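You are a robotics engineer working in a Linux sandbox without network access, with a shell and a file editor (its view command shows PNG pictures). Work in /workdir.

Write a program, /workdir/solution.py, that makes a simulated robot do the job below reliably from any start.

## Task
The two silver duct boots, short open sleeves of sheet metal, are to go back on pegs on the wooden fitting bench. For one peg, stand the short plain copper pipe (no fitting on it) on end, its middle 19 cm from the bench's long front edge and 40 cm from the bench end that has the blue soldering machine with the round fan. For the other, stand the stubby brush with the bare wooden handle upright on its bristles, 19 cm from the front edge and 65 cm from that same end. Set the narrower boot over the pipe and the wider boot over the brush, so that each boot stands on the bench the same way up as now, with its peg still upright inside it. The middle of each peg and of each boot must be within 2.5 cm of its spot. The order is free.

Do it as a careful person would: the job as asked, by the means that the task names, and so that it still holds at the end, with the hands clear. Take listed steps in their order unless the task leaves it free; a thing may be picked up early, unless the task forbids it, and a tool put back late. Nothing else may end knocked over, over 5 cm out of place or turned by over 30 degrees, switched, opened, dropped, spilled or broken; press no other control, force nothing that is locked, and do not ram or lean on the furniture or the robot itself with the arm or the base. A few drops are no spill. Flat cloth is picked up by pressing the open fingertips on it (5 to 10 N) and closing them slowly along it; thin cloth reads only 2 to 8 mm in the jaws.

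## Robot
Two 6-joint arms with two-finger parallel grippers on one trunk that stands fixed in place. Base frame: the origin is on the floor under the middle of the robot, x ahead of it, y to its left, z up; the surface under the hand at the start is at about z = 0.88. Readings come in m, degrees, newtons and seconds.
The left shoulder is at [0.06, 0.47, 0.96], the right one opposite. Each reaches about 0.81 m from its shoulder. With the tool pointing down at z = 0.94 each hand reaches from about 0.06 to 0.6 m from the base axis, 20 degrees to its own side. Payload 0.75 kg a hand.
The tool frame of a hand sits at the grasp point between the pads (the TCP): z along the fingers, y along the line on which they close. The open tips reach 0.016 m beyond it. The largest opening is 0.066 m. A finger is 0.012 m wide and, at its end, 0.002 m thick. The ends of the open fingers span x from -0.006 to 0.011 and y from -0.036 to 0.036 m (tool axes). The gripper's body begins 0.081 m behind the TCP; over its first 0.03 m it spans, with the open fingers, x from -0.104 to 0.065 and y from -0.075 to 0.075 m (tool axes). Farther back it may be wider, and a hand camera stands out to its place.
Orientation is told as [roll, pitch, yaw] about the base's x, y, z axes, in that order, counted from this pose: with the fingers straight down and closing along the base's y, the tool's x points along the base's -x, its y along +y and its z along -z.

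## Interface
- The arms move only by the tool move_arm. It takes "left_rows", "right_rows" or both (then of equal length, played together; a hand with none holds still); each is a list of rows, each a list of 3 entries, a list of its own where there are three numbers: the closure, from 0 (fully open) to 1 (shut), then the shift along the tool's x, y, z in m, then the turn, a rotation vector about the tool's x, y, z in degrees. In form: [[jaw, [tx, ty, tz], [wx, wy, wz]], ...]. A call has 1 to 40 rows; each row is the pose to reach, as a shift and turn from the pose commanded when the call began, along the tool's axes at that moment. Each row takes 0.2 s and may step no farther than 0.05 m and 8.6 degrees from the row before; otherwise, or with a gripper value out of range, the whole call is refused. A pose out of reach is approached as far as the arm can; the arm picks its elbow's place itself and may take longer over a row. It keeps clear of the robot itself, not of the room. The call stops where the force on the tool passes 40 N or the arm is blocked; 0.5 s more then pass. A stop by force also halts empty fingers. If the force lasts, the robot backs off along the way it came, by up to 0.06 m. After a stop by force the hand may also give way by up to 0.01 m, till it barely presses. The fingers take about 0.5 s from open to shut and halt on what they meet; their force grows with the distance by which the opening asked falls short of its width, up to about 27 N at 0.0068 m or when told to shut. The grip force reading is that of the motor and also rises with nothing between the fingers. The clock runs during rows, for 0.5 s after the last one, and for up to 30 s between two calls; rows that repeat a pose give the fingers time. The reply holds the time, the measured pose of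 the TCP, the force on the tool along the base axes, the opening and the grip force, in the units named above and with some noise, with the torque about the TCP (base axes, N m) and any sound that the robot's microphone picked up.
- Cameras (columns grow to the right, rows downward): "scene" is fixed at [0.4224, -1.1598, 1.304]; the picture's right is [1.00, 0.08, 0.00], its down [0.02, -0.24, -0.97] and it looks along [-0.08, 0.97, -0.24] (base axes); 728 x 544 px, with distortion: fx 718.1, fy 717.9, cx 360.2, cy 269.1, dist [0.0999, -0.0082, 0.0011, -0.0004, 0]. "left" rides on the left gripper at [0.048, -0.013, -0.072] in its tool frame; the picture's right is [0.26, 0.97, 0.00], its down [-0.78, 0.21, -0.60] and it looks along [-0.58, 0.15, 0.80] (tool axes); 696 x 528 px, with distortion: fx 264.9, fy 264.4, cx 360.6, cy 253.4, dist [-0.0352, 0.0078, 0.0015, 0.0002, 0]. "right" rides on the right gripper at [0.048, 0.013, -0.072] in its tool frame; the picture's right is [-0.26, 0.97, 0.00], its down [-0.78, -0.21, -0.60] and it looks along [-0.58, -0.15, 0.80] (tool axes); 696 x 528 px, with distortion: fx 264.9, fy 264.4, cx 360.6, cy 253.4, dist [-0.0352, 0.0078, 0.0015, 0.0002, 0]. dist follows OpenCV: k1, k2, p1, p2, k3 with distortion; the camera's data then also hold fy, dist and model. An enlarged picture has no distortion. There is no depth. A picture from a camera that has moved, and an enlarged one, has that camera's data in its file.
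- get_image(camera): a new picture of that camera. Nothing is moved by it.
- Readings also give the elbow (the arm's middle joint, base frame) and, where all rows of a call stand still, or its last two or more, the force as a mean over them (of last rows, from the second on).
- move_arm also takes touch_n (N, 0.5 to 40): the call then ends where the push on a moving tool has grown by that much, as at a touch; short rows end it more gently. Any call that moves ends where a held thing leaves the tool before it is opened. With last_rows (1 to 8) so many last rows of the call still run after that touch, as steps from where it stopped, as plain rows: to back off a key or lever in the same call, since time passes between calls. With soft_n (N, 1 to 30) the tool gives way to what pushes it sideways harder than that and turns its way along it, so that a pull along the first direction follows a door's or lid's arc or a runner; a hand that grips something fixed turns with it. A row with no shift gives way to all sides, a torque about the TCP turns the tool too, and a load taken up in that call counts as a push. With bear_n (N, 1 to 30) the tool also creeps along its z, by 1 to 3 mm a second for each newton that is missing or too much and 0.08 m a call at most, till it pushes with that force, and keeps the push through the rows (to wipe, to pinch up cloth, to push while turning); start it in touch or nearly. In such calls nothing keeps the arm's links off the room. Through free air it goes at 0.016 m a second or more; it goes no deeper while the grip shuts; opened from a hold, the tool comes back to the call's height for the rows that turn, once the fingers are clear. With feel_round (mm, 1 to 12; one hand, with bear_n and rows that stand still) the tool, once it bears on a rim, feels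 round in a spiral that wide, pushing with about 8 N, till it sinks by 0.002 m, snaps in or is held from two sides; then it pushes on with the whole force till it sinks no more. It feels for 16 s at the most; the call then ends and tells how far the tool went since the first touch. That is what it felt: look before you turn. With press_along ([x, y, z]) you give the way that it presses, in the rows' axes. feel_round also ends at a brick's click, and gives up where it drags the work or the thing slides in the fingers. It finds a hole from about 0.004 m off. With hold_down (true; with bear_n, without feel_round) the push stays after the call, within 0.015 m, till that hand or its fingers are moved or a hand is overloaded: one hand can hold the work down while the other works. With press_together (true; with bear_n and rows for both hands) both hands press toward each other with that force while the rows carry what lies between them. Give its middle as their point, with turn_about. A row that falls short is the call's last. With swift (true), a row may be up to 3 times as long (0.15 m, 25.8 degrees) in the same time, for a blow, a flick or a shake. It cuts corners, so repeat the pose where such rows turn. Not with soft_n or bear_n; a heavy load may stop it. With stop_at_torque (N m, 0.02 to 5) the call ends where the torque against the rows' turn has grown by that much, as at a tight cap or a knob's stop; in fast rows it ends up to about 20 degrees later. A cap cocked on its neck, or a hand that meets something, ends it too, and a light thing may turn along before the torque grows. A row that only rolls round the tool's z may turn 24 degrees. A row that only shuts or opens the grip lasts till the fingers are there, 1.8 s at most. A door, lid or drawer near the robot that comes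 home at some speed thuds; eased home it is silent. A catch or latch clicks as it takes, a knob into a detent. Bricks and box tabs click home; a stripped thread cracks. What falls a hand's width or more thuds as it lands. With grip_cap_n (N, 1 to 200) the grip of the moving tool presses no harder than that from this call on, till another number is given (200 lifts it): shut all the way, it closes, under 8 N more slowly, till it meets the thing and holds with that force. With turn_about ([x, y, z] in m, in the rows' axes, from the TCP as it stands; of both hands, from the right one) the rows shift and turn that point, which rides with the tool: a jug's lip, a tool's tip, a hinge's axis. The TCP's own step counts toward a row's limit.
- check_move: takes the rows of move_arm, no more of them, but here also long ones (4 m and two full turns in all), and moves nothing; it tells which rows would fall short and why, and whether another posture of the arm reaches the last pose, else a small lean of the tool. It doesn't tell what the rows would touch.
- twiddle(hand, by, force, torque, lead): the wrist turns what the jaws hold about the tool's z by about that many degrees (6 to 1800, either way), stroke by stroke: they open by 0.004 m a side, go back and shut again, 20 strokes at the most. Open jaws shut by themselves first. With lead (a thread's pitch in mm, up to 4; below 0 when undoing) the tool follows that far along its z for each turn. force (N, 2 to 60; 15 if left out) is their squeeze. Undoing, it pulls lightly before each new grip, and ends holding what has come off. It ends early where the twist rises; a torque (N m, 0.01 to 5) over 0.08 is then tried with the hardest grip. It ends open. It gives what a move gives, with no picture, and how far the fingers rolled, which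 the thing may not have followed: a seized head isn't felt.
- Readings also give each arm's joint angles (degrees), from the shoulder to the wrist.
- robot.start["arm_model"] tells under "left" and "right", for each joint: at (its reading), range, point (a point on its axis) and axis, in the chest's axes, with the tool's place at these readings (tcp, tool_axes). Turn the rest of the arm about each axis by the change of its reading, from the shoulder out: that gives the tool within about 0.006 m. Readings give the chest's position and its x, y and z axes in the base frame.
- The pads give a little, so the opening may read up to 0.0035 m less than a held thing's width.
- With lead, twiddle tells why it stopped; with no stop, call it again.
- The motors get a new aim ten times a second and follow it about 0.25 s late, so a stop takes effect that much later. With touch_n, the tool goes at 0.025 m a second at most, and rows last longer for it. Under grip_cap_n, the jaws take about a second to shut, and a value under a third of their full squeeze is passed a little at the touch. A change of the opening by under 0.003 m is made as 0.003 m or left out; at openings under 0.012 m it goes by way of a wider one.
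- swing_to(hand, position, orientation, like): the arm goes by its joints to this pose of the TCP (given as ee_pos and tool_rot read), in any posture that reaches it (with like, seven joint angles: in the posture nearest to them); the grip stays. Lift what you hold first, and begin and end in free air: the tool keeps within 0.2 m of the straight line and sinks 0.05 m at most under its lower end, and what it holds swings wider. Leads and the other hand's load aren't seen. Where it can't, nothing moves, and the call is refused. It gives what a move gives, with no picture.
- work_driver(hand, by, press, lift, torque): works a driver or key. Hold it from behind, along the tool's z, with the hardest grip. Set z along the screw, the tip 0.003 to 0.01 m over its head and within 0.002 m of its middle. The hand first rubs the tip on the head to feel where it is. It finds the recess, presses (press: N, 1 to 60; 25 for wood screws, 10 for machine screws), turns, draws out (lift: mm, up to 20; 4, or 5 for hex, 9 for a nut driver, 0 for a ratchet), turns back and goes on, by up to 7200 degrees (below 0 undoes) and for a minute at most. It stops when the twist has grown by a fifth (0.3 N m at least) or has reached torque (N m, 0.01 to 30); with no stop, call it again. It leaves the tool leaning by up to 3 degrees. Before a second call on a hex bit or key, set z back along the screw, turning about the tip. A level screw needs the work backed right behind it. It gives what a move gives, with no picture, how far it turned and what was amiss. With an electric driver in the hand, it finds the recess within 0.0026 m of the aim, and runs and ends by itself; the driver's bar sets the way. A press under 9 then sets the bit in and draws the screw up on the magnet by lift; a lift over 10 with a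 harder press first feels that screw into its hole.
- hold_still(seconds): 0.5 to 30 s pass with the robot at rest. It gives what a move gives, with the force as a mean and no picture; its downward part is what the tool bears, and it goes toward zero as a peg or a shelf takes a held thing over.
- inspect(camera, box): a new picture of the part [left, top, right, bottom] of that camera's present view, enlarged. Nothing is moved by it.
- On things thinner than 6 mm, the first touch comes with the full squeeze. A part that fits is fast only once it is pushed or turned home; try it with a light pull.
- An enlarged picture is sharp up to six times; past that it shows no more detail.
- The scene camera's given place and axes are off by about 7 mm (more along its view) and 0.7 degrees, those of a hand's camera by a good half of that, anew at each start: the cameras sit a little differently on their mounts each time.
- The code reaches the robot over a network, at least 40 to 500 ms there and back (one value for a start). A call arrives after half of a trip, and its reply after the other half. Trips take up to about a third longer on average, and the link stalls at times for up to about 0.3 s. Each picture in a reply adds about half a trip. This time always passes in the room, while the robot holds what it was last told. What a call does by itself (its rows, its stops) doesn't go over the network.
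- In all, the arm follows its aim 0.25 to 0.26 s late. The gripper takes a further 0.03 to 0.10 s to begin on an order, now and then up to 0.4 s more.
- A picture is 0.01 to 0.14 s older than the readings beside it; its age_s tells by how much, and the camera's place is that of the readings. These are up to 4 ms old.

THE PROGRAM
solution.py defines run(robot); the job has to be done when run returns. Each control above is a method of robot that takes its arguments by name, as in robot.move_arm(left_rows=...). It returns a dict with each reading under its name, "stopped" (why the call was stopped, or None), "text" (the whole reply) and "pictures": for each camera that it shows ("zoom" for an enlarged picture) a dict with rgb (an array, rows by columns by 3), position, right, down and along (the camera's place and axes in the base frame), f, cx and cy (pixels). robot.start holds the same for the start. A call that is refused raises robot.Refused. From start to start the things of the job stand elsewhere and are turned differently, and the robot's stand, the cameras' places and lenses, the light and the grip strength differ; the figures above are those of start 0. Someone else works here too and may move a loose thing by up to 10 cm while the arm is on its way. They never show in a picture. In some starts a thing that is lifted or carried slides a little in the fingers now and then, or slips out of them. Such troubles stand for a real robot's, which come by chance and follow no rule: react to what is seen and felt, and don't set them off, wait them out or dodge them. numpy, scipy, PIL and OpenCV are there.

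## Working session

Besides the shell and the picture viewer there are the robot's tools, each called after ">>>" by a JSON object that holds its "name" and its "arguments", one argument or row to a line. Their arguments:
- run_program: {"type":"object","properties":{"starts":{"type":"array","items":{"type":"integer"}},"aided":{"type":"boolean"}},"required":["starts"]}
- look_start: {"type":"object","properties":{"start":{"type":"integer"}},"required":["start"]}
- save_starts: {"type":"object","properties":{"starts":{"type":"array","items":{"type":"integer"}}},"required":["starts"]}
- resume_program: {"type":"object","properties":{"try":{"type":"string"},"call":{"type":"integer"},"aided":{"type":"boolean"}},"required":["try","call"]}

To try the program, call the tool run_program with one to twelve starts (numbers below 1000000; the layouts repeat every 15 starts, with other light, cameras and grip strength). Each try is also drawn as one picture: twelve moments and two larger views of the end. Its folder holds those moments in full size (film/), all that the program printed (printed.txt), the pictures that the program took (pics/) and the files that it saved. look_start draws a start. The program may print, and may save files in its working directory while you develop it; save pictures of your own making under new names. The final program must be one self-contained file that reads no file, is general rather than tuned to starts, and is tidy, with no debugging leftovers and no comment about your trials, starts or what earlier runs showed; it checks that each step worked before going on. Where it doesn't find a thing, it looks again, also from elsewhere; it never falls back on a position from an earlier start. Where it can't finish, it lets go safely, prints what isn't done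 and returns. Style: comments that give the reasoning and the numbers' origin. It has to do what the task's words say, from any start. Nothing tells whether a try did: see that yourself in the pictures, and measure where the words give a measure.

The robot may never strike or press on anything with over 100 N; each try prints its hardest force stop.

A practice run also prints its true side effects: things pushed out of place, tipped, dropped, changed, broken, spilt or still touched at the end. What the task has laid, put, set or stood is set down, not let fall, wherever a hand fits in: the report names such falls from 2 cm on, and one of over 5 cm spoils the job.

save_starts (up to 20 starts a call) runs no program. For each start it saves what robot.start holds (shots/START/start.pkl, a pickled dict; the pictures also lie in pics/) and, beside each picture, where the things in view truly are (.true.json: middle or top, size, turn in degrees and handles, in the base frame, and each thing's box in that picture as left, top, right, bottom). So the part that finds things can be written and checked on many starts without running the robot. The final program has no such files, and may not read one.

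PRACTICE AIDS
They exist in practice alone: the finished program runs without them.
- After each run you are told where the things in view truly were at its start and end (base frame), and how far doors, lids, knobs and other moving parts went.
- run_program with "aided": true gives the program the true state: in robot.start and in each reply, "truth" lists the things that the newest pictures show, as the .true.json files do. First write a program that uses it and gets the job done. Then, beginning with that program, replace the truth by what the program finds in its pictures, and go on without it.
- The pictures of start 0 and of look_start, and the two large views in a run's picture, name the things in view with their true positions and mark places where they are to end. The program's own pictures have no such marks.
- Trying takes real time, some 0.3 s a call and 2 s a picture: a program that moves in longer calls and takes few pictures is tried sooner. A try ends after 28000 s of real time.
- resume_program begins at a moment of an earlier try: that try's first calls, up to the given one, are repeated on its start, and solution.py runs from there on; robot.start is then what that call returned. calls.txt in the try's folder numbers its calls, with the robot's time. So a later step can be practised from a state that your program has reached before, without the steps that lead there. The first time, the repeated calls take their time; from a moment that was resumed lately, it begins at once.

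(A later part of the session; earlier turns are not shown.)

View /workdir/runs/014_start70/film.png

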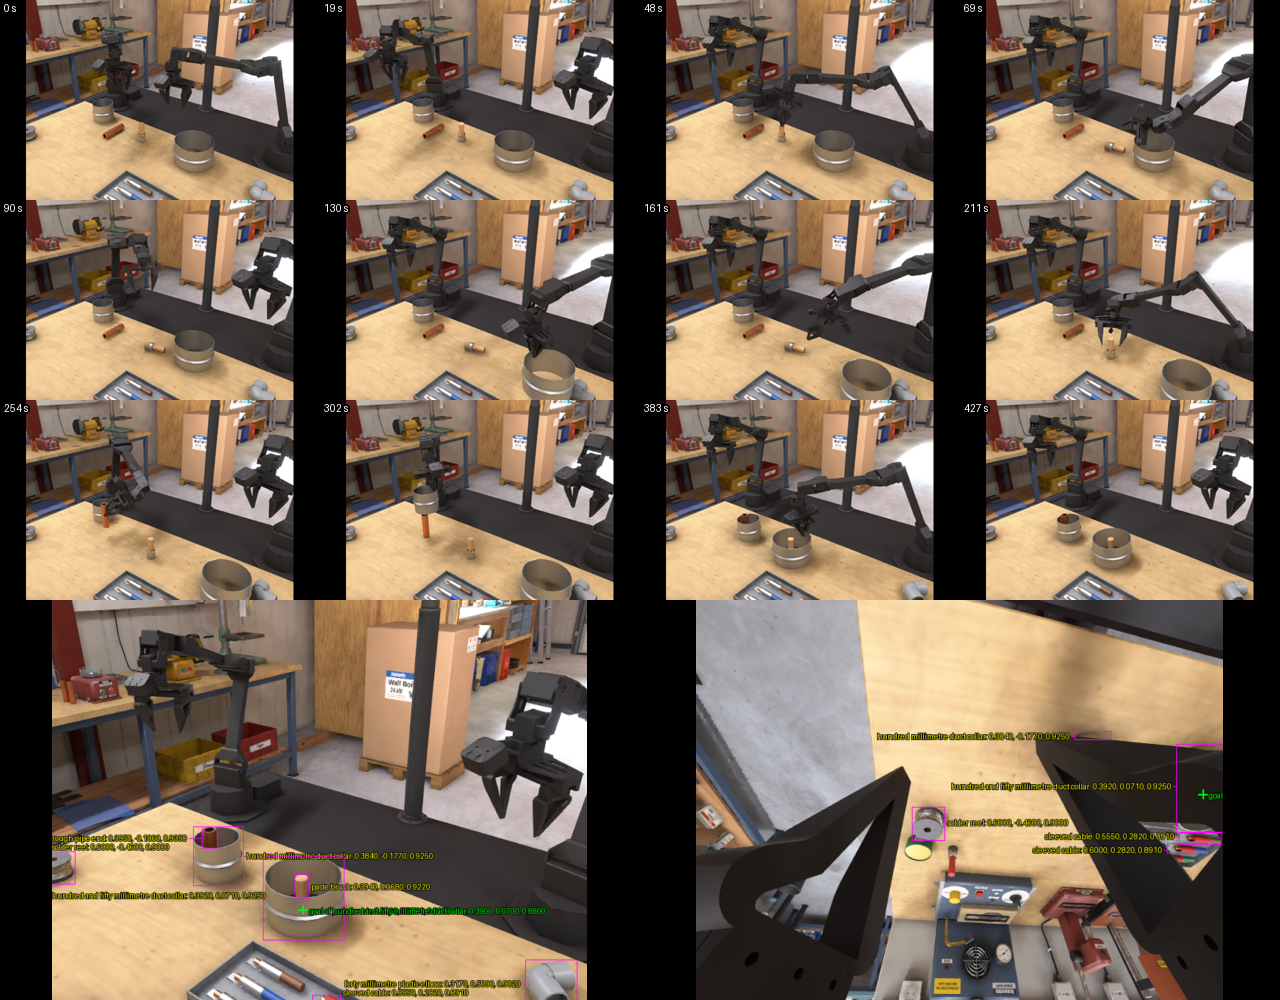

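```bash
cd /workdir/dev; ls; wc -l src/*; cat build.sh; cat src/1_geometry.py src/2_shapes.py
```

```text
aided1.py
build.sh
calib_tail.py
core.py
data.py
debug.py
draw.py
ds.pkl
ds.py
ed.py
f.sh
fault.py
filt.py
gs.py
health.py
meas.py
motion.py
offline.py
pnp.py
replay.py
shape.py
sheet.py
snap.py
src
src_v1
t.py
t_edge.py
t_lying.py
t_map.py
t_plan.py
t_rival.py
t_shift.py
t_why.py
vision.py
  162 src/1_geometry.py
  144 src/2_shapes.py
  245 src/3_vision.py
  226 src/4_world.py
  155 src/5_arm.py
  118 src/6_plan.py
  251 src/7_job.py
 1301 total
cd /workdir/dev; cat src/*.py > core.py
if [ "$1" = final ]; then cp core.py ../solution.py; else cat core.py debug.py > ../solution.py; fi
if [ "$1" = fault ]; then sed "s/FAULTLIST/$2/" fault.py >> ../solution.py; fi
"""Stand the copper pipe and the brush on their spots on the bench, and set a duct boot over each.

The hands' cameras do all the measuring. Outlines of the four round things and the bench's two edges are
fitted to each picture, and one Kalman filter turns these fits into the places of the bench and the things
and into the errors of both arms. The job is a loop: take the first thing that is not seen to be in its
place, clear the way for it if need be, move it, and look again. So a thing that someone has moved, that
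has slipped or that has fallen over is simply taken up anew.

Lengths are in metres and poses are 4 x 4 matrices in the base frame, unless a comment says otherwise.
"""
from collections import namedtuple

import cv2
import numpy as np
from scipy.optimize import least_squares
from scipy.spatial.transform import Rotation

# ---------------------------------------------------------------------------------------------- geometry

AHEAD, LEFT, UP = np.eye(3)
TOOL_DOWN = np.diag([-1.0, 1.0, -1.0])      # the tool's axes at roll = pitch = yaw = 0
inv = np.linalg.inv


def unit(v):
    v = np.asarray(v, float)
    return v / np.maximum(np.linalg.norm(v, axis=-1, keepdims=True), 1e-12)


def rotation(vector):
    """Rotation matrices from rotation vectors (radians) in an array of any shape."""
    return Rotation.from_rotvec(vector.reshape(-1, 3)).as_matrix().reshape(vector.shape + (3,))


def turn(axis, degrees):
    return rotation(np.multiply.outer(np.radians(degrees), axis))


def frame(rot=np.eye(3), pos=(0, 0, 0)):
    rot, pos = np.asarray(rot, float), np.asarray(pos, float)
    pose = np.zeros(np.broadcast_shapes(rot.shape[:-2], pos.shape[:-1]) + (4, 4))
    pose[..., :3, :3], pose[..., :3, 3], pose[..., 3, 3] = rot, pos, 1.0
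    return pose


def given_frame(axes, pos):
    """A pose from three axes as the robot reports them: rounded, so they are squared up first."""
    return frame(Rotation.from_matrix(np.transpose(axes)).as_matrix(), pos)


def apply(pose, points):
    return points @ np.swapaxes(pose[..., :3, :3], -1, -2) + pose[..., None, :3, 3]


def raised(pose, by):
    return frame(pos=np.multiply.outer(by, UP)) @ pose


def backed(pose, by):
    """A tool pose drawn back along its fingers."""
    return pose @ frame(pos=-by * UP)


def tool_pose(pos, roll=0, pitch=0, yaw=0):
    return frame(Rotation.from_euler("xyz", [roll, pitch, yaw], degrees=True).as_matrix() @ TOOL_DOWN, pos)


def apart(a, b):
    """Distance and angle (degrees) between poses."""
    cosine = (np.sum(a[..., :3, :3] * b[..., :3, :3], (-2, -1)) - 1) / 2
    return np.linalg.norm(a[..., :3, 3] - b[..., :3, 3], axis=-1), np.degrees(np.arccos(np.clip(cosine, -1, 1)))


def level_distance(a, b):
    return np.linalg.norm((a - b)[..., :2], axis=-1)


def tilt(pose):
    """Degrees between a pose's z and the vertical."""
    return np.degrees(np.arccos(np.clip(pose[..., 2, 2], -1, 1)))


def swung_to(axis):
    """The shortest rotation that takes the vertical to an axis."""
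    about = unit(np.cross(UP, axis) + 1e-9 * AHEAD)
    return rotation(about * np.arccos(np.clip(axis[..., 2:], -1, 1)))


def lattice(*ranges):
    return np.stack(np.meshgrid(*ranges, indexing="ij"), -1).reshape(-1, len(ranges))


class Kinematics:
    """Waist, shoulder and elbow place the wrist's centre; a roll, a pitch and a roll then turn the tool.

    Of the wrist's two postures only the one that the arm starts in is used, so no move passes through
    the straight wrist, where the rolls would whip round.
    """
    MOVING = [0, 1, 3, 4, 5, 6]     # the third of the model's seven joints is fixed

    def __init__(self, model, chest):
        self.at = np.array(model["at"])[self.MOVING]
        self.low, self.high = np.array(model["range"])[self.MOVING].T
        self.axes = unit(np.array(model["axis"])[self.MOVING] @ chest[:3, :3].T)
        self.points = apply(chest, np.array(model["point"])[self.MOVING])
        self.tool = chest @ given_frame(model["tool_axes"], model["tcp"])
        self.shoulder, elbow, wrist = self.points[[1, 2, 4]]
        self.upper, self.fore = np.linalg.norm(elbow - self.shoulder), np.linalg.norm(wrist - elbow)
        self.hand = np.linalg.norm(self.tool[:3, 3] - wrist)
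        side = np.cross(UP, wrist - self.shoulder)
        self.sign = np.sign(np.sum(self.axes * [UP, side, side, wrist - elbow, side, self.tool[:3, 2]], 1))
        self.zero = self.at - self.sign * self._plain_angles(self.tool)[0]

    def _plain_angles(self, pose):
        z = pose[..., :3, 2]
        to_wrist = pose[..., :3, 3] - self.hand * z - self.shoulder
        far = np.linalg.norm(to_wrist, axis=-1)
        out = unit(to_wrist * [1, 1, 0])
        side = np.cross(UP, out)
        rise = np.arcsin(to_wrist[..., 2] / far)
        a = np.arccos(np.clip((self.upper**2 + far**2 - self.fore**2) / (2 * self.upper * far), -1, 1))
        b = np.arccos(np.clip((self.fore**2 + far**2 - self.upper**2) / (2 * self.fore * far), -1, 1))
        fore = np.cos(rise - b)[..., None] * out + np.sin(rise - b)[..., None] * UP
        hinge = unit(np.cross(fore, z))

        def angle(start, end, about):
            return np.arctan2(np.sum(np.cross(start, end) * about, -1), np.sum(start * end, -1))

        angles = [angle(AHEAD, out, UP), -(rise + a), a + b,
                  angle(side, hinge, fore), angle(fore, z, hinge), angle(hinge, pose[..., :3, 1], z)]
        return np.degrees(np.stack(angles, -1)), self.upper + self.fore - far

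    def solve(self, pose):
        return self.solve_with_reach(pose)[0]

    def solve_with_reach(self, pose):
        """Joint readings (degrees) for tool poses, and the length of arm that is left over."""
        angles, spare = self._plain_angles(pose)
        return (self.zero + self.sign * angles + 180) % 360 - 180, spare

    def forward(self, q):
        rot = rotation(np.radians(q - self.at)[..., None] * self.axes)
        links = frame(rot, self.points - (rot @ self.points[..., None])[..., 0])
        pose = self.tool
        for i in range(5, -1, -1):
            pose = links[..., i, :, :] @ pose
        return pose

    def strain(self, pose):
        """A cost that grows near a joint's limit, a straight wrist or a stretched arm, and bars going past them."""
        q, spare = self.solve_with_reach(pose)
        room = np.minimum(q - self.low, self.high - q).min(-1)
        cost = shortfall(room, 12, 8) + shortfall(q[..., 4], 25, 12) + shortfall(spare, .03, .02)
        return cost + BARRED * ((room < 4) | (q[..., 4] < 10) | (spare < .006))


BARRED = 100.0      # the cost of what must not be done; ordinary costs are of the order of 1


def shortfall(value, wanted, scale):
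    return (np.maximum(wanted - value, 0) / scale)**2


# ------------------------------------------------------------------------------- the things and the hand

# From the task: each peg's boot, and its spot from the bench's front edge and from its end.
BOOT_OF = {"brush": "wide", "pipe": "narrow"}
PEG_OF = {boot: peg for peg, boot in BOOT_OF.items()}
SPOT = {"pipe": (.19, .40), "narrow": (.19, .40), "brush": (.19, .65), "wide": (.19, .65)}
ORDER = ("brush", "pipe", "narrow", "wide")
WORDS = {"pipe": "the copper pipe", "brush": "the brush", "narrow": "the narrower boot", "wide": "the wider boot"}

# The things' measures, as read off the cameras' pictures. Each is a stack of round pieces along its own z,
# from its foot: height and radius at the lower end, then at the upper. The brush: bristles, ferrule, handle.
PIECES = {"pipe": [(0, .0134, .11, .0134)],
          "brush": [(0, .0193, .0208, .0163), (.0208, .0155, .0345, .0155), (.0345, .0106, .085, .0126)],
          "narrow": [(0, .0505, .09, .0505)],
          "wide": [(0, .0755, .09, .0755)]}
HEIGHT = {name: pieces[-1][2] for name, pieces in PIECES.items()}
WALL = {"narrow": .0491, "wide": .0743}     # radius of the middle of a boot's 2 mm wall
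GIRTH = {"pipe": .015, "brush": .0192, "narrow": .0555, "wide": .0805}      # radius over burr, bristles or bead
# Circles that show as lines: height, radius, number of points, and whether as a bright stripe or as an edge.
# A boot shows the inside of its foot, its bead and its rim; the outside of its foot is lost in its shadow.
RINGS = {"pipe": [(0, .0134, 16, 0), (.11, .0134, 16, 0)],
         "brush": [(.0005, .019, 12, 0), (.0208, .0156, 8, 0), (.0343, .0156, 16, 0), (.035, .0106, 16, 0),
                   (.085, .0126, 24, 0)],
         "narrow": [(0, .0484, 32, 0), (.045, .0542, 32, 0), (.09, .0491, 48, 1)],
         "wide": [(0, .0733, 32, 0), (.045, .0794, 32, 0), (.09, .0743, 48, 1)]}
# Places of a known colour: class, radius, heights, and degrees round the axis from the side facing the eye.
ALL_ROUND = range(0, 360, 30)
PATCHES = {"pipe": [("copper", .0134, (.01, .04, .07, .1), (-45, -15, 15, 45))],
           "brush": [("handle", .0123, (.045, .06, .075), (-30, 0, 30)), ("steel", .0133, (.0345,), ALL_ROUND)],
           "narrow": [("steel", .0491, (.09,), ALL_ROUND)],
           "wide": [("steel", .0743, (.09,), ALL_ROUND)]}

FULL_OPENING = .066


def block(*sides):
    """Points that fill a box, about 2 cm apart."""
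    return lattice(*[np.linspace(low, high, int((high - low) / .02) + 2) for low, high in sides])


# The gripper behind its fingers, in tool axes: the fingers' rail, the camera, the box opposite, the wrist.
HAND_BODY = np.vstack([block((-.035, .033), (-.075, .075), (-.103, -.076)),
                       block((.045, .066), (-.024, .024), (-.095, -.07)),
                       block((-.112, -.057), (-.026, .026), (-.14, -.098)),
                       block((-.028, .028), (-.028, .028), (-.23, -.12))])


def fingers(opening):
    """Points on each of the two wedge-shaped fingers, from sections of (z, half width, thickness)."""
    sections = ((.016, .007, .003), (.003, .011, .008), (-.009, .016, .013), (-.022, .02, .018),
                (-.035, .024, .023), (-.058, .031, .027))
    return np.array([[(x, side * (opening / 2 + y), z) for z, half, thick in sections
                      for x in (-half, 0, half) for y in (0, thick)] for side in (1, -1)])


def hull(name):
    """Points round a thing, in its own frame."""
    angle, z = lattice(np.radians(np.arange(0, 360, 15 if name in WALL else 60)), np.linspace(0, HEIGHT[name], 4)).T
    return np.column_stack([GIRTH[name] * np.cos(angle), GIRTH[name] * np.sin(angle), z])


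def middle(name, pose):
    return pose[..., :3, 3] + pose[..., :3, 2] * HEIGHT[name] / 2


def resting(name, place, heading=None):
    """A thing with its middle over a place on the bench: upright, or lying with its top to a heading (radians)."""
    if heading is None:
        return frame(pos=place)
    foot, top = RINGS[name][0][1], RINGS[name][-1][1]
    axis = unit(np.stack([np.cos(heading), np.sin(heading), np.full_like(heading, (top - foot) / HEIGHT[name])], -1))
    return frame(swung_to(axis), place + UP * (foot + top) / 2 - axis * HEIGHT[name] / 2)


def standing(place):
    """The poses of a thing that stands on a place, turned every 15 degrees."""
    return frame(turn(UP, np.arange(0, 360, 15)), place)


def nudged(name, pose, by):
    """A thing shifted by by[:3] and turned about its middle by the rotation vector by[3:]."""
    rot = rotation(by[..., 3:]) @ pose[..., :3, :3]
    return frame(rot, middle(name, pose) + by[..., :3] - rot[..., 2] * HEIGHT[name] / 2)


def gap(points, name, pose, wider=0):
    """The least distance of each set of points from a thing, taken as a full cylinder; below 0 inside."""
    p = apply(inv(pose), points)
    beside = np.hypot(p[..., 0], p[..., 1]) - GIRTH[name] - wider
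    beyond = np.abs(p[..., 2] - HEIGHT[name] / 2) - HEIGHT[name] / 2
    outside = np.hypot(np.maximum(beside, 0), np.maximum(beyond, 0))
    return (outside + np.minimum(np.maximum(beside, beyond), 0)).min(-1)


def screened(points, eye, name):
    """Which points the thing hides from the eye; all in the thing's own frame."""
    sight = eye - points
    square = sight[..., 0]**2 + sight[..., 1]**2 + 1e-12
    nearest = -(points[..., 0] * sight[..., 0] + points[..., 1] * sight[..., 1]) / square
    hidden = False
    for z0, r0, z1, r1 in PIECES[name]:
        # Each piece is taken 1 mm smaller, so that it does not hide the lines on its own skin.
        inside = nearest**2 - (points[..., 0]**2 + points[..., 1]**2 - (min(r0, r1) - .001)**2) / square
        half = np.sqrt(np.maximum(inside, 0))
        enters, leaves = np.clip(nearest - half, 0, 1), np.clip(nearest + half, 0, 1)
        za, zb = (points[..., 2] + t * sight[..., 2] for t in (enters, leaves))
        z0, z1 = z0 + .001, z1 - .001
        if name in WALL:
            struck = (enters > 0) & (za > z0) & (za < z1) | (leaves < 1) & (zb > z0) & (zb < z1)
        else:
            struck = (np.maximum(za, zb) > z0) & (np.minimum(za, zb) < z1)
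        hidden = hidden | struck & (leaves > enters)
    return hidden


def around(r, angle, z):
    return np.stack(np.broadcast_arrays(r * np.cos(angle), r * np.sin(angle), z), -1)


def outline(name, eyes):
    """Points on the lines that a thing shows to each eye, in its frame: places, directions, stripe?, seen?"""
    bearing, off_axis = np.arctan2(eyes[:, 1:2], eyes[:, :1]), np.hypot(eyes[:, 1:2], eyes[:, :1])
    points, ways, stripe = [], [], []
    for z, r, n, bright in RINGS[name]:
        angle = np.tile(np.arange(n) * 2 * np.pi / n, (len(eyes), 1))
        points.append(around(r, angle, z))
        ways.append(around(1, angle + np.pi / 2, 0))
        stripe += [bright] * n
    first_flank = len(stripe)
    for z0, r0, z1, r1 in PIECES[name]:
        n = int((z1 - z0) / (.011 if name in WALL else .005))
        share = (np.arange(n) + .5) / n
        r = r0 + share * (r1 - r0)
        for side in (1, -1):
            angle = bearing + side * np.arccos(np.minimum(r / off_axis, 1))
            points.append(around(r, angle, z0 + share * (z1 - z0)))
            ways.append(unit(around(r1 - r0, angle, z1 - z0)))
            stripe += [0] * n
    points = np.concatenate(points, 1)
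    seen = ~screened(points, eyes[:, None], name)
    seen[:, first_flank:] &= off_axis > 2.5 * GIRTH[name]       # from near the axis, flanks merge with rings
    return points, np.concatenate(ways, 1), np.array(stripe), seen
```

```bash
cd /workdir/dev; cat src/3_vision.py src/4_world.py
```

```text
# ------------------------------------------------------------------------------------------------ seeing

DIRECTIONS = 12     # lines are sorted by direction in steps of 15 degrees
Trace = namedtuple("Trace", "places pixels normals stripe seen shown")
Fit = namedtuple("Fit", "pose merit quality share tints")


def disc(radius):
    return cv2.getStructuringElement(cv2.MORPH_ELLIPSE, (2 * radius + 1,) * 2)


def batches(poses):
    """Many poses are rated in parts, to keep the arrays small."""
    return np.array_split(poses, len(poses) // 500 + 1)


def direction_of(normals):
    return np.round(np.arctan2(normals[..., 1], normals[..., 0]) * DIRECTIONS / np.pi).astype(int) % DIRECTIONS


def spread_of(shift, lean, height=None, swing=None):
    """How far a pose may be off: shifts along the base axes, then turns about them (given in degrees)."""
    return np.array([shift, shift, height or shift, *np.radians([lean, lean, swing or lean])])


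class View:
    """One picture of a hand's camera, freed of distortion, with its colours classed and its lines sorted.

    Colours are logarithms taken against the bench's wood in the same picture, which cancels exposure and cast.
    The owner sets `pose` (the camera's best known pose) and `things` (what may hide something else).
    """

    def __init__(self, picture, tool, opening):
        self.pose = given_frame([picture[k] for k in ("right", "down", "along")], picture["position"])
        self.mount = inv(tool) @ self.pose
        self.things = {}
        self.f, self.centre = np.array([picture["f"], picture["fy"]]), np.array([picture["cx"], picture["cy"]])
        self.size = np.array(picture["rgb"].shape[1::-1])
        lens = np.array([[self.f[0], 0, self.centre[0]], [0, self.f[1], self.centre[1]], [0, 0, 1]])
        maps = cv2.initUndistortRectifyMap(lens, np.array(picture["dist"]), None, lens, self.size, cv2.CV_32FC1)
        self.rgb = cv2.remap(picture["rgb"], *maps, cv2.INTER_CUBIC, borderMode=cv2.BORDER_REPLICATE)
        log = np.log(cv2.GaussianBlur(self.rgb.astype(np.float32), (0, 0), 1) + 20)     # 20 tames grain in the dark
        colour = np.dstack([log.mean(2), log[..., 0] - log[..., 1], log[..., 1] - log[..., 2]])
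        self.free = self._beside_fingers(colour[..., 0], opening)
        # Wood has a log(red / blue) of 0.3 to 0.5, steel and floor about 0; wood fills most of any picture.
        warm = self.free & (colour[..., 1] + colour[..., 2] > .22)
        wood = np.median(colour[warm if warm.any() else self.free], 0)
        light, red, yellow = np.moveaxis(colour - wood, 2, 0)
        # Against wood, copper is 0.2 to 0.4 redder, the brush's handle about 0.12, and steel 0.35 less warm.
        classes = {"copper": (red - .12) / .08, "handle": np.minimum(red - .02, .27 - red) / .05,
                   "steel": np.minimum((-red - yellow - .1) / .1, (light + .9) / .3)}
        self.classes = {kind: cv2.dilate(np.clip(c, 0, 1), disc(1)) for kind, c in classes.items()}
        self.wooden = (red + yellow > -.42 * wood[1:].sum()) & (light > -1) | (self.rgb[..., 0] > 249)
        self.lines = self._lines(colour * np.float32([1, 3, 2]), log[..., 2])
        self.lines_near = np.array([[cv2.dilate(m, disc(4)) for m in kind] for kind in self.lines])

    def _beside_fingers(self, light, opening):
        """The pixels clear of the fingers. Their outline may be 12 px off with the mount, so there darkness decides."""
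        hand = np.zeros(light.shape, np.uint8)
        for finger in fingers(opening):
            corners = np.clip(self.project(apply(inv(self.mount), finger)), -3000, 3000).astype(np.int32)
            cv2.fillConvexPoly(hand, cv2.convexHull(corners), 1)
        core, fringe = cv2.erode(hand, disc(12)) > 0, cv2.dilate(hand, disc(14)) > 0
        dark = light < np.percentile(light[core], 30) + .3
        free = cv2.dilate((core | fringe & dark).astype(np.uint8), disc(6)) == 0
        free[[0, 1, -2, -1]] = free[:, [0, 1, -2, -1]] = False      # what lies outside is looked up on the border
        return free

    def _lines(self, colour, blue):
        """Strengths from 0 to 1 of edges and of bright stripes, for each direction, thinned to their crests.

        They level off, so that a faint line all round a thing counts for more than a short glaring one.
        """
        gx, gy = (cv2.Sobel(colour, -1, *order, scale=1 / 8) for order in ((1, 0), (0, 1)))
        slopes = [cv2.GaussianBlur(p.sum(2), (0, 0), .7) for p in (gx * gx, gx * gy, gy * gy)]
        # A boot's rim stands out best in blue; it is 2 px wide from afar and 8 px in the hand.
        bends = [[cv2.Sobel(cv2.GaussianBlur(blue, (0, 0), blur), -1, *order, scale=-(blur + .4) / 4)
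                  for order in ((2, 0), (1, 1), (0, 2))] for blur in (.8, 2.8)]

        def toward(tensor, angle):
            c, s = np.float32([np.cos(angle), np.sin(angle)])
            return c * c * tensor[0] + 2 * c * s * tensor[1] + s * s * tensor[2]

        lines = np.zeros((2, DIRECTIONS) + blue.shape, np.float32)
        for k in range(DIRECTIONS):
            across, along = np.pi * k / DIRECTIONS + np.array([0, np.pi / 2])
            edge = np.sqrt(np.abs(toward(slopes, across))) - 1.5 * np.sqrt(np.abs(toward(slopes, along)))
            stripe = np.max([toward(b, across) - 2 * np.abs(toward(b, along)) for b in bends], 0)
            for kind, strength in enumerate(np.maximum([edge, stripe], 0)):
                crest = cv2.dilate(strength, np.ones((5, 5), np.uint8)) + 1e-6
                lines[kind, k] = strength / (strength + .015) * (strength / crest)**2 * self.free
        lines[1] = np.maximum(lines[1], .6 * lines[0])      # before glaring wood a rim is just an edge
        return lines

    def project(self, places):
        """Pixels of places in the camera's frame."""
        return self.centre + self.f * places[..., :2] / np.maximum(places[..., 2:], .005)

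    def index(self, pixels):
        p = np.clip(pixels + .5, 0, self.size - 1).astype(int)
        return p[..., 1], p[..., 0]

    def shows(self, places, but=None):
        """Which places (camera frame) lie in the picture, behind neither a finger nor a thing."""
        shown = self.free[self.index(self.project(places))] & (places[..., 2] > .02)
        for name, pose in self.things.items():
            if name != but:
                to_thing = inv(pose) @ self.pose
                shown &= ~screened(apply(to_thing, places), to_thing[:3, 3], name)
        return shown

    def trace(self, name, poses):
        """Where the outline of a thing would lie in the picture, for each pose."""
        to_camera = inv(self.pose) @ poses
        points, ways, stripe, seen = outline(name, inv(to_camera)[:, :3, 3])
        places = apply(to_camera, points)
        pixels = self.project(places)
        way = self.project(apply(to_camera, points + 1e-4 * ways)) - pixels
        return Trace(places, pixels, unit(way[..., ::-1] * [1, -1]), stripe, seen, seen & self.shows(places, name))

    def patches(self, name, poses):
        """For each of a thing's coloured patches at each pose: how many points have the colour, and how many show."""
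        to_camera = inv(self.pose) @ poses
        eyes = inv(to_camera)[:, None, :3, 3]
        for kind, r, heights, angles in PATCHES[name]:
            z, angle = lattice(heights, np.radians(angles)).T
            angle = angle + np.arctan2(eyes[..., 1], eyes[..., 0])
            points = around(r, angle, z)
            places = apply(to_camera, points)
            shown = ~screened(points, eyes, name) & self.shows(places, name)
            if kind != "steel":     # steel is looked for on ledges, the rest on flanks, which a grazing look misses
                shown &= np.sum(unit(eyes - points) * around(1, angle, 0), -1) > .12
            yield (self.classes[kind][self.index(self.project(places))] * shown).sum(1), shown.sum(1)

    def rate(self, name, poses, lines):
        """The merit of each pose, and its parts.

        These are the mean line strength (0.2 by chance), the share of the outline that is in view, and how well
        the colour of each patch agrees (0 to 1; 0.55 where too little of it shows to tell).
        """
        t = self.trace(name, poses)
        strength = lines[(t.stripe, direction_of(t.normals)) + self.index(t.pixels)]
        quality = (strength * t.shown).sum(1) / (t.shown.sum(1) + 1)
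        share = t.shown.sum(1) / (t.seen.sum(1) + 1)
        tints = np.stack([(right + 3 * .55) / (shown + 3) for right, shown in self.patches(name, poses)], 1)
        return (quality - .2 + .4 * np.minimum(tints.min(1) - .55, 0)) * np.sqrt(share), quality, share, tints

    def match(self, pixels, normals, stripe, reach):
        """How many pixels along its normal the best line lies from each point, and how strong it is."""
        steps = np.linspace(-reach, reach, 2 * min(reach, 8) + 1)
        at = self.index(pixels[..., None, :] + steps[:, None] * normals[..., None, :])
        strength = self.lines[(stripe[:, None], direction_of(normals)[..., None]) + at]
        strength = strength * np.exp(-(steps / reach)**2 / 1.5)
        weight = strength**4 + 1e-9
        return (weight * steps).sum(-1) / weight.sum(-1), strength.max(-1)

    def pull(self, name, poses, reach):
        """Weighted equations, slopes @ nudge = offsets, for the nudge that lays the outline on the lines."""
        t = self.trace(name, poses)
        offsets, strength = self.match(t.pixels, t.normals, t.stripe, reach)
        depth = np.maximum(t.places[..., 2:], .02)
        sideways = t.normals * self.f / depth
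        forward = -(sideways * t.places[..., :2]).sum(-1, keepdims=True) / depth
        by_shift = np.concatenate([sideways, forward], -1) @ self.pose[:3, :3].T
        by_turn = np.cross(apply(self.pose, t.places) - middle(name, poses)[:, None], by_shift)
        weight = strength * t.shown / (.6 * reach)
        return np.concatenate([by_shift, by_turn], -1) * weight[..., None], offsets * weight

    def find(self, name, homes, spread):
        """The best fit of a thing near any of some poses: thousands are tried roughly, the best pulled onto the lines."""
        rng = np.random.default_rng(0)
        homes = homes.reshape(-1, 4, 4)
        homes = homes[np.arange(max(2000, 5 * len(homes))) % len(homes)]
        by = rng.normal(size=(len(homes), 6)) * spread * .8
        merit = np.concatenate([self.rate(name, batch, self.lines_near)[0] for batch in batches(nudged(name, homes, by))])
        for keep, reaches in ((250, (10, 6, 4)), (30, (5, 3, 3, 2, 2))):
            best = np.argsort(-merit)[:keep]
            homes, by = homes[best], by[best]
            for reach in reaches:
                slopes, offsets = self.pull(name, nudged(name, homes, by), reach)
                across = np.swapaxes(slopes, 1, 2)
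                by = by + np.linalg.solve(across @ slopes + np.diag(spread**-2),
                                          across @ offsets[..., None] - (by / spread**2)[..., None])[..., 0]
            poses = nudged(name, homes, by)
            merit, *parts = self.rate(name, poses, self.lines)
            merit = merit - .004 * ((by / spread)**2).sum(1)
        best = np.argmax(merit)
        return Fit(poses[best], merit[best], *(part[best] for part in parts))

    def search(self, name, places, lying):
        """The best fit of a thing that stands, or lies, at one of many places on the bench; None if no colour fits."""
        high = places + UP * (.015 if lying else .8 * HEIGHT[name])
        # Seen from less than 35 degrees above, rings flatten to lines and match anything in the room behind.
        places = places[unit(self.pose[:3, 3] - high)[:, 2] > np.sin(np.radians(35))]
        headings = np.radians(np.arange(0, 180 if name == "pipe" else 360, 15)) if lying else None
        homes = resting(name, places[:, None], headings).reshape(-1, 4, 4)
        if not len(homes):
            return None
        right = np.concatenate([next(self.patches(name, batch))[0] for batch in batches(homes)])
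        homes = homes[np.argsort(-right)[:min(np.sum(right > .5), 1200)]]
        return self.find(name, homes, spread_of(.007, 3, .012, 7 if lying else 3)) if len(homes) else None

    def on_wood(self, name, pose):
        """Whether bare wood shows all round a lying peg, which tells it from the cables in their tray."""
        along = lattice([-1, 1], np.linspace(-.015, HEIGHT[name] + .015, 10))
        side = unit(np.cross(UP, pose[:3, 2])) * (GIRTH[name] + .012)
        places = apply(inv(self.pose), pose[:3, 3] + along @ np.array([side, pose[:3, 2]]))
        shown = self.shows(places, name)
        return np.sum(shown & self.wooden[self.index(self.project(places))]) > .75 * shown.sum()

    def bench_edge(self, inward, offsets, lengths, height):
        """Rays to both ends of the longest straight line that has wood on its inward side only, or None.

        The picture is read along a grid on the bench's plane: `offsets` along `inward`, `lengths` along the line.
        """
        along = np.abs(np.cross(UP, inward))

        def seen_at(offset, length):
            return apply(inv(self.pose), offset[..., None] * inward + length[..., None] * along + height * UP)

        offset, length = np.meshgrid(offsets, lengths, indexing="ij")
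        places = seen_at(offset, length)
        shown, wooden = self.shows(places), self.wooden[self.index(self.project(places))]
        step = shown & wooden
        for k in range(1, 7):
            step &= np.roll(shown & wooden, -k, 0) & np.roll(shown & ~wooden, k, 0)
        offset, length = offset[7:-7][step[7:-7]], length[7:-7][step[7:-7]]
        if not len(offset):
            return None
        slopes = np.arange(-.25, .25, .005)[:, None, None]      # the bench's turn and the camera's error: 14 degrees
        through = np.random.default_rng(0).integers(len(offset), size=(100, 1))
        on_line = np.abs(offset - offset[through] - slopes * (length - length[through])) < .004
        on_line = on_line.reshape(-1, len(offset))[np.argmax(on_line.sum(-1))]
        if on_line.sum() * (lengths[1] - lengths[0]) < .15:     # longer than the side of any loose thing
            return None
        offset, length = offset[on_line], length[on_line]
        pixels = self.project(seen_at(np.polyval(np.polyfit(length, offset, 1), length), length))
        ends = pixels[[np.argmin(length), np.argmax(length)]]
        normal = unit((ends[1] - ends[0])[::-1] * [1, -1])
        off, strength = self.match(pixels, np.tile(normal, (len(pixels), 1)), np.zeros(len(pixels), int), 3)
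        share = np.linalg.norm(pixels - ends[0], axis=1) / np.linalg.norm(ends[1] - ends[0])
        ends = ends + np.polyval(np.polyfit(share, off, 1, w=strength + .01), [0, 1])[:, None] * normal
        return unit(np.column_stack([(ends - self.centre) / self.f, [1, 1]]))


# ----------------------------------------------------------------------------------------- what is known

class World:
    """A Kalman filter over both arms' errors, the bench and the things that rest on it.

    An arm's readings are off mainly by a fixed amount in each joint, and its camera by a fixed amount on its
    mount. What these leave unexplained (`play`) is estimated afresh for each picture, and holds till the next.
    """
    SIZES = {**{(side, part): 6 for side in ("left", "right") for part in ("joints", "mount", "play")},
             "bench": 4,                            # its two edges' offsets from MID, its height and its turn
             **{name: 3 for name in ORDER}}         # the middle's x and y, and the heading if it lies
    JOINT_ERRORS = (1.0, .7, .7, 2.0, 1.2, 2.5)     # degrees; at the hand they add up to the stated 2 to 6
    MOUNT_ERRORS = spread_of(.003, .3)
    PLAY = spread_of(.001, .2)
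    MID = np.array([.35, -.2, 0])       # the bench turns about a point amid the work, which keeps its edges apart
    GATE = 30       # chi-square beyond which a sighting of up to six numbers contradicts what is known
    CELL = .008     # a grid on the bench's plane, over the strip in the arms' reach; a fit's spread bridges a cell
    XS, YS = np.arange(.15, .66, CELL), np.arange(-.7, .6, CELL)

    def __init__(self):
        ends = np.cumsum(list(self.SIZES.values()))
        self.slot = {key: slice(end - size, end) for (key, size), end in zip(self.SIZES.items(), ends)}
        self.x, self.cov = np.zeros(ends[-1]), np.eye(ends[-1])
        for side in ("left", "right"):
            self.reset((side, "joints"), 0, self.JOINT_ERRORS)
            self.reset((side, "mount"), 0, self.MOUNT_ERRORS)
            self.reset((side, "play"), 0, self.PLAY)
        # Only the bench's height is given; its edges may be anywhere in reach till they are seen.
        self.reset("bench", (0, 0, .88, 0), (1, 1, .004, .1))
        self.edges_seen = [0, 0]        # agreeing sightings of the front edge and of the end
        self.lying = {}                 # for each thing that has a place on the bench: does it lie?
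        self.missing = set(ORDER)       # things to look for; their last place still counts as taken
        self.shown, self.wooden = np.zeros((2, len(self.XS), len(self.YS)))     # how often a cell was seen, and as wood

    def reset(self, key, mean, spread):
        s = self.slot[key]
        self.x[s], self.cov[s], self.cov[:, s] = mean, 0, 0
        self.cov[s, s] = np.diag(np.square(spread))

    def update(self, misfit):
        """Takes in a sighting, given as its misfit (in standard deviations) for a state, unless it contradicts."""
        root = np.linalg.cholesky(self.cov)
        best = least_squares(lambda u: np.r_[u, misfit(self.x + root @ u)], np.zeros(len(self.x)), max_nfev=6)
        if 2 * best.cost > self.GATE:
            return False
        self.x, self.cov = self.x + root @ best.x, root @ inv(best.jac.T @ best.jac) @ root.T
        return True

    def part(self, key, x=None):
        return (self.x if x is None else x)[self.slot[key]]

    def error(self, side, part, x=None):
        by = self.part((side, part), x)
        return frame(rotation(by[3:]), by[:3])

    def tool(self, arm, x=None):
        joints = arm.q + self.part((arm.side, "joints"), x)
        return arm.kinematics.forward(joints) @ self.error(arm.side, "play", x)

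    def camera(self, arm, view, x=None):
        return self.tool(arm, x) @ view.mount @ self.error(arm.side, "mount", x)

    def bench(self, x=None):
        """Origin at the corner by the soldering machine (on the robot's right), x inward, y along the front edge."""
        state = self.part("bench", x)
        return frame(rotation(state[3] * UP), self.MID) @ frame(pos=state[:3])

    def on_bench(self, from_front, from_end):
        return apply(self.bench(), lattice(from_front, from_end, 0))

    @property
    def level(self):
        return self.part("bench")[2]

    def spot(self, name):
        return self.on_bench(*SPOT[name])[0]

    def pose(self, name, x=None):
        state = self.part(name, x)
        return resting(name, np.r_[state[:2], self.part("bench", x)[2]], state[2] if self.lying[name] else None)

    def place(self, name):
        return np.r_[self.part(name)[:2], self.level]

    @property
    def things(self):
        return {name: self.pose(name) for name in self.lying}

    @property
    def present(self):
        return {name: pose for name, pose in self.things.items() if name not in self.missing}

    def boot_round(self, peg):
        """The boot that a peg was last known to be in, or None."""
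        return next((boot for boot in WALL if {boot, peg} <= self.lying.keys()
                     and level_distance(self.place(boot), self.place(peg)) < WALL[boot]), None)

    def put(self, name, pose):
        """Notes where a thing is thought to be; so loosely that the next sighting alone decides."""
        self.lying[name] = bool(tilt(pose) > 45)
        self.reset(name, (*middle(name, pose)[:2], np.arctan2(pose[1, 2], pose[0, 2])), (.03, .03, .3))

    def observe(self, arm, view):
        """Learns what it can from a hand's new picture, and returns the names of the resting things seen."""
        self.reset((arm.side, "play"), 0, self.PLAY)

        def refresh():
            view.pose = self.camera(arm, view)
            view.things = {**self.present, **arm.carried}

        refresh()
        self._see_edges(arm, view)
        seen = set()
        # Near things tell most about the camera, so they come first; but a boot before the peg that it half hides.
        for name in sorted(self.present, key=lambda n: np.linalg.norm(self.place(n) - view.pose[:3, 3]) - GIRTH[n]):
            refresh()
            if self._see_again(arm, view, name):
                seen.add(name)
        for name in ("wide", "narrow", "pipe", "brush"):        # the plainest first, to explain their lines away
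            refresh()
            if name in self.missing and self._search(arm, view, name):
                seen.add(name)
                self.missing.discard(name)
        refresh()
        cells = apply(inv(view.pose), lattice(self.XS, self.YS, self.level)).reshape(self.shown.shape + (3,))
        shown = view.shows(cells)
        self.shown += shown
        self.wooden += shown & view.wooden[view.index(view.project(cells))]
        return seen

    @staticmethod
    def _surplus(name, fit):
        """By how much a fit's lines beat those of chance matches. The brush is wood on wood, so its are faint."""
        return fit.quality - (.3 if name == "brush" else .38) + min(fit.tints[0] - .45, 0)

    def _see_again(self, arm, view, name):
        """Looks for a thing where it was. It is missing only if it should be in plain view and nothing like it is."""
        pose = self.pose(name)
        far = np.linalg.norm(middle(name, pose) - view.pose[:3, 3])
        share = view.rate(name, pose[None], view.lines)[2][0]
        enough = .25 if name in WALL else .45       # a near boot fills more than the picture
        edge_on = name in WALL and view.pose[2, 3] < self.level + HEIGHT[name] + .15 * far     # any rim would fit
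        if share < enough or far > .55 or edge_on:
            return False
        fit = view.find(name, pose, spread_of(.005 + .02 * far, 3))
        surplus = self._surplus(name, fit)
        if surplus > 0 and fit.share > .8 * enough:
            if self._see_thing(arm, view, name, fit) or surplus > .05 and self._adopt(arm, view, name, fit):
                return True
        plain_view = share > enough + .25 and far < .45
        narrow_miss = -.04 < surplus < .05 and fit.tints[0] > .6        # the right colour, with faint lines
        if plain_view and not narrow_miss:
            self.missing.add(name)
        return False

    def _search(self, arm, view, name):
        """Looks all over the picture for a thing. A lying peg half fits a standing one, so only the best fit counts."""
        places = lattice(self.XS, self.YS, self.level)
        if min(self.edges_seen):
            places = places[(apply(inv(self.bench()), places)[:, :2] > 0).all(1)]
        fits = [view.search(name, places, lying) for lying in ([False] if name in WALL else [False, True])]
        if name in self.lying:
            fits.append(view.find(name, self.pose(name), spread_of(.01, 3)))
        fits = [fit for fit in fits if fit and fit.share > .55 and (tilt(fit.pose) < 45 or view.on_wood(name, fit.pose))]
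        if not fits:
            return False
        fit = max(fits, key=lambda fit: fit.merit)
        # Away from its last place, its colours have to speak for it as well as its lines.
        likely = name in self.lying and level_distance(middle(name, fit.pose), self.place(name)) < .05
        return self._surplus(name, fit) > .03 and (likely or min(fit.tints) > .56) and self._adopt(arm, view, name, fit)

    def _adopt(self, arm, view, name, fit):
        """Takes a fit for the thing's new place, if it rests on the bench there."""
        before = self.x.copy(), self.cov.copy(), dict(self.lying)
        self.put(name, fit.pose)
        if self._see_thing(arm, view, name, fit):
            return True
        self.x, self.cov, self.lying = before
        return False

    def _see_thing(self, arm, view, name, fit):
        slopes, offsets = view.pull(name, fit.pose[None], 2)
        q, r = np.linalg.qr(slopes[0] * .4)     # neighbouring points err alike, so each counts for less
        wanted = q.T @ offsets[0] * .4
        # The shapes are true to about 1 mm and a degree, and their size, which tells the distance, to 1.5 %.
        sight = np.r_[middle(name, fit.pose) - view.pose[:3, 3], 0, 0, 0]
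        doubt = np.diag(spread_of(.001, 1)**2) + .015**2 * np.outer(sight, sight)
        weigh = inv(np.linalg.cholesky(np.eye(6) + r @ doubt @ r.T))

        def misfit(x):
            pose = view.pose @ inv(self.camera(arm, view, x)) @ self.pose(name, x)
            nudge = np.r_[middle(name, pose) - middle(name, fit.pose), np.cross(fit.pose[:3, 2], pose[:3, 2])]
            return weigh @ (r @ nudge - wanted)

        return self.update(misfit)

    def _see_edges(self, arm, view):
        grids = ((np.arange(.05, .45, .003), np.arange(-.8, .8, .005)),
                 (np.arange(-.9, -.3, .003), np.arange(.1, .7, .004)))
        for k, inward in enumerate((AHEAD, LEFT)):
            eye = view.pose[:3, 3]
            rays = view.bench_edge(inward, *grids[k], self.level) if eye[2] > self.level + .15 else None
            if rays is None:
                continue
            # From outside an edge the bench's side shows as well, and could be taken for more of the top.
            sight = view.pose[:3, :3] @ rays.sum(0)
            if sight @ inward > -.05 * sight[2]:
                continue

            def misfit(x):
                bench, camera = self.bench(x), self.camera(arm, view, x)
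                plane = unit(np.cross(bench[:3, 1 - k], bench[:3, 3] - camera[:3, 3]))
                return rays @ camera[:3, :3].T @ plane * view.f[0]      # in pixels, and good to about one

            self.edges_seen[k] += self.update(misfit)
            view.pose = self.camera(arm, view)

    def bare(self, places, radius):
        """Which places have plain wood all round them, as far as the pictures have shown."""
        kernel = disc(int(radius / self.CELL))
        mostly = self.wooden > self.shown / 2
        wood, other = (cv2.filter2D(np.float32(cells), -1, kernel / kernel.sum(), borderType=cv2.BORDER_CONSTANT)
                       for cells in (mostly, (self.shown > 0) & ~mostly))
        cell = tuple(np.searchsorted(axis[:-1], places[:, k]) for k, axis in enumerate((self.XS, self.YS)))
        return (wood[cell] > .7) & (other[cell] < .03)
```

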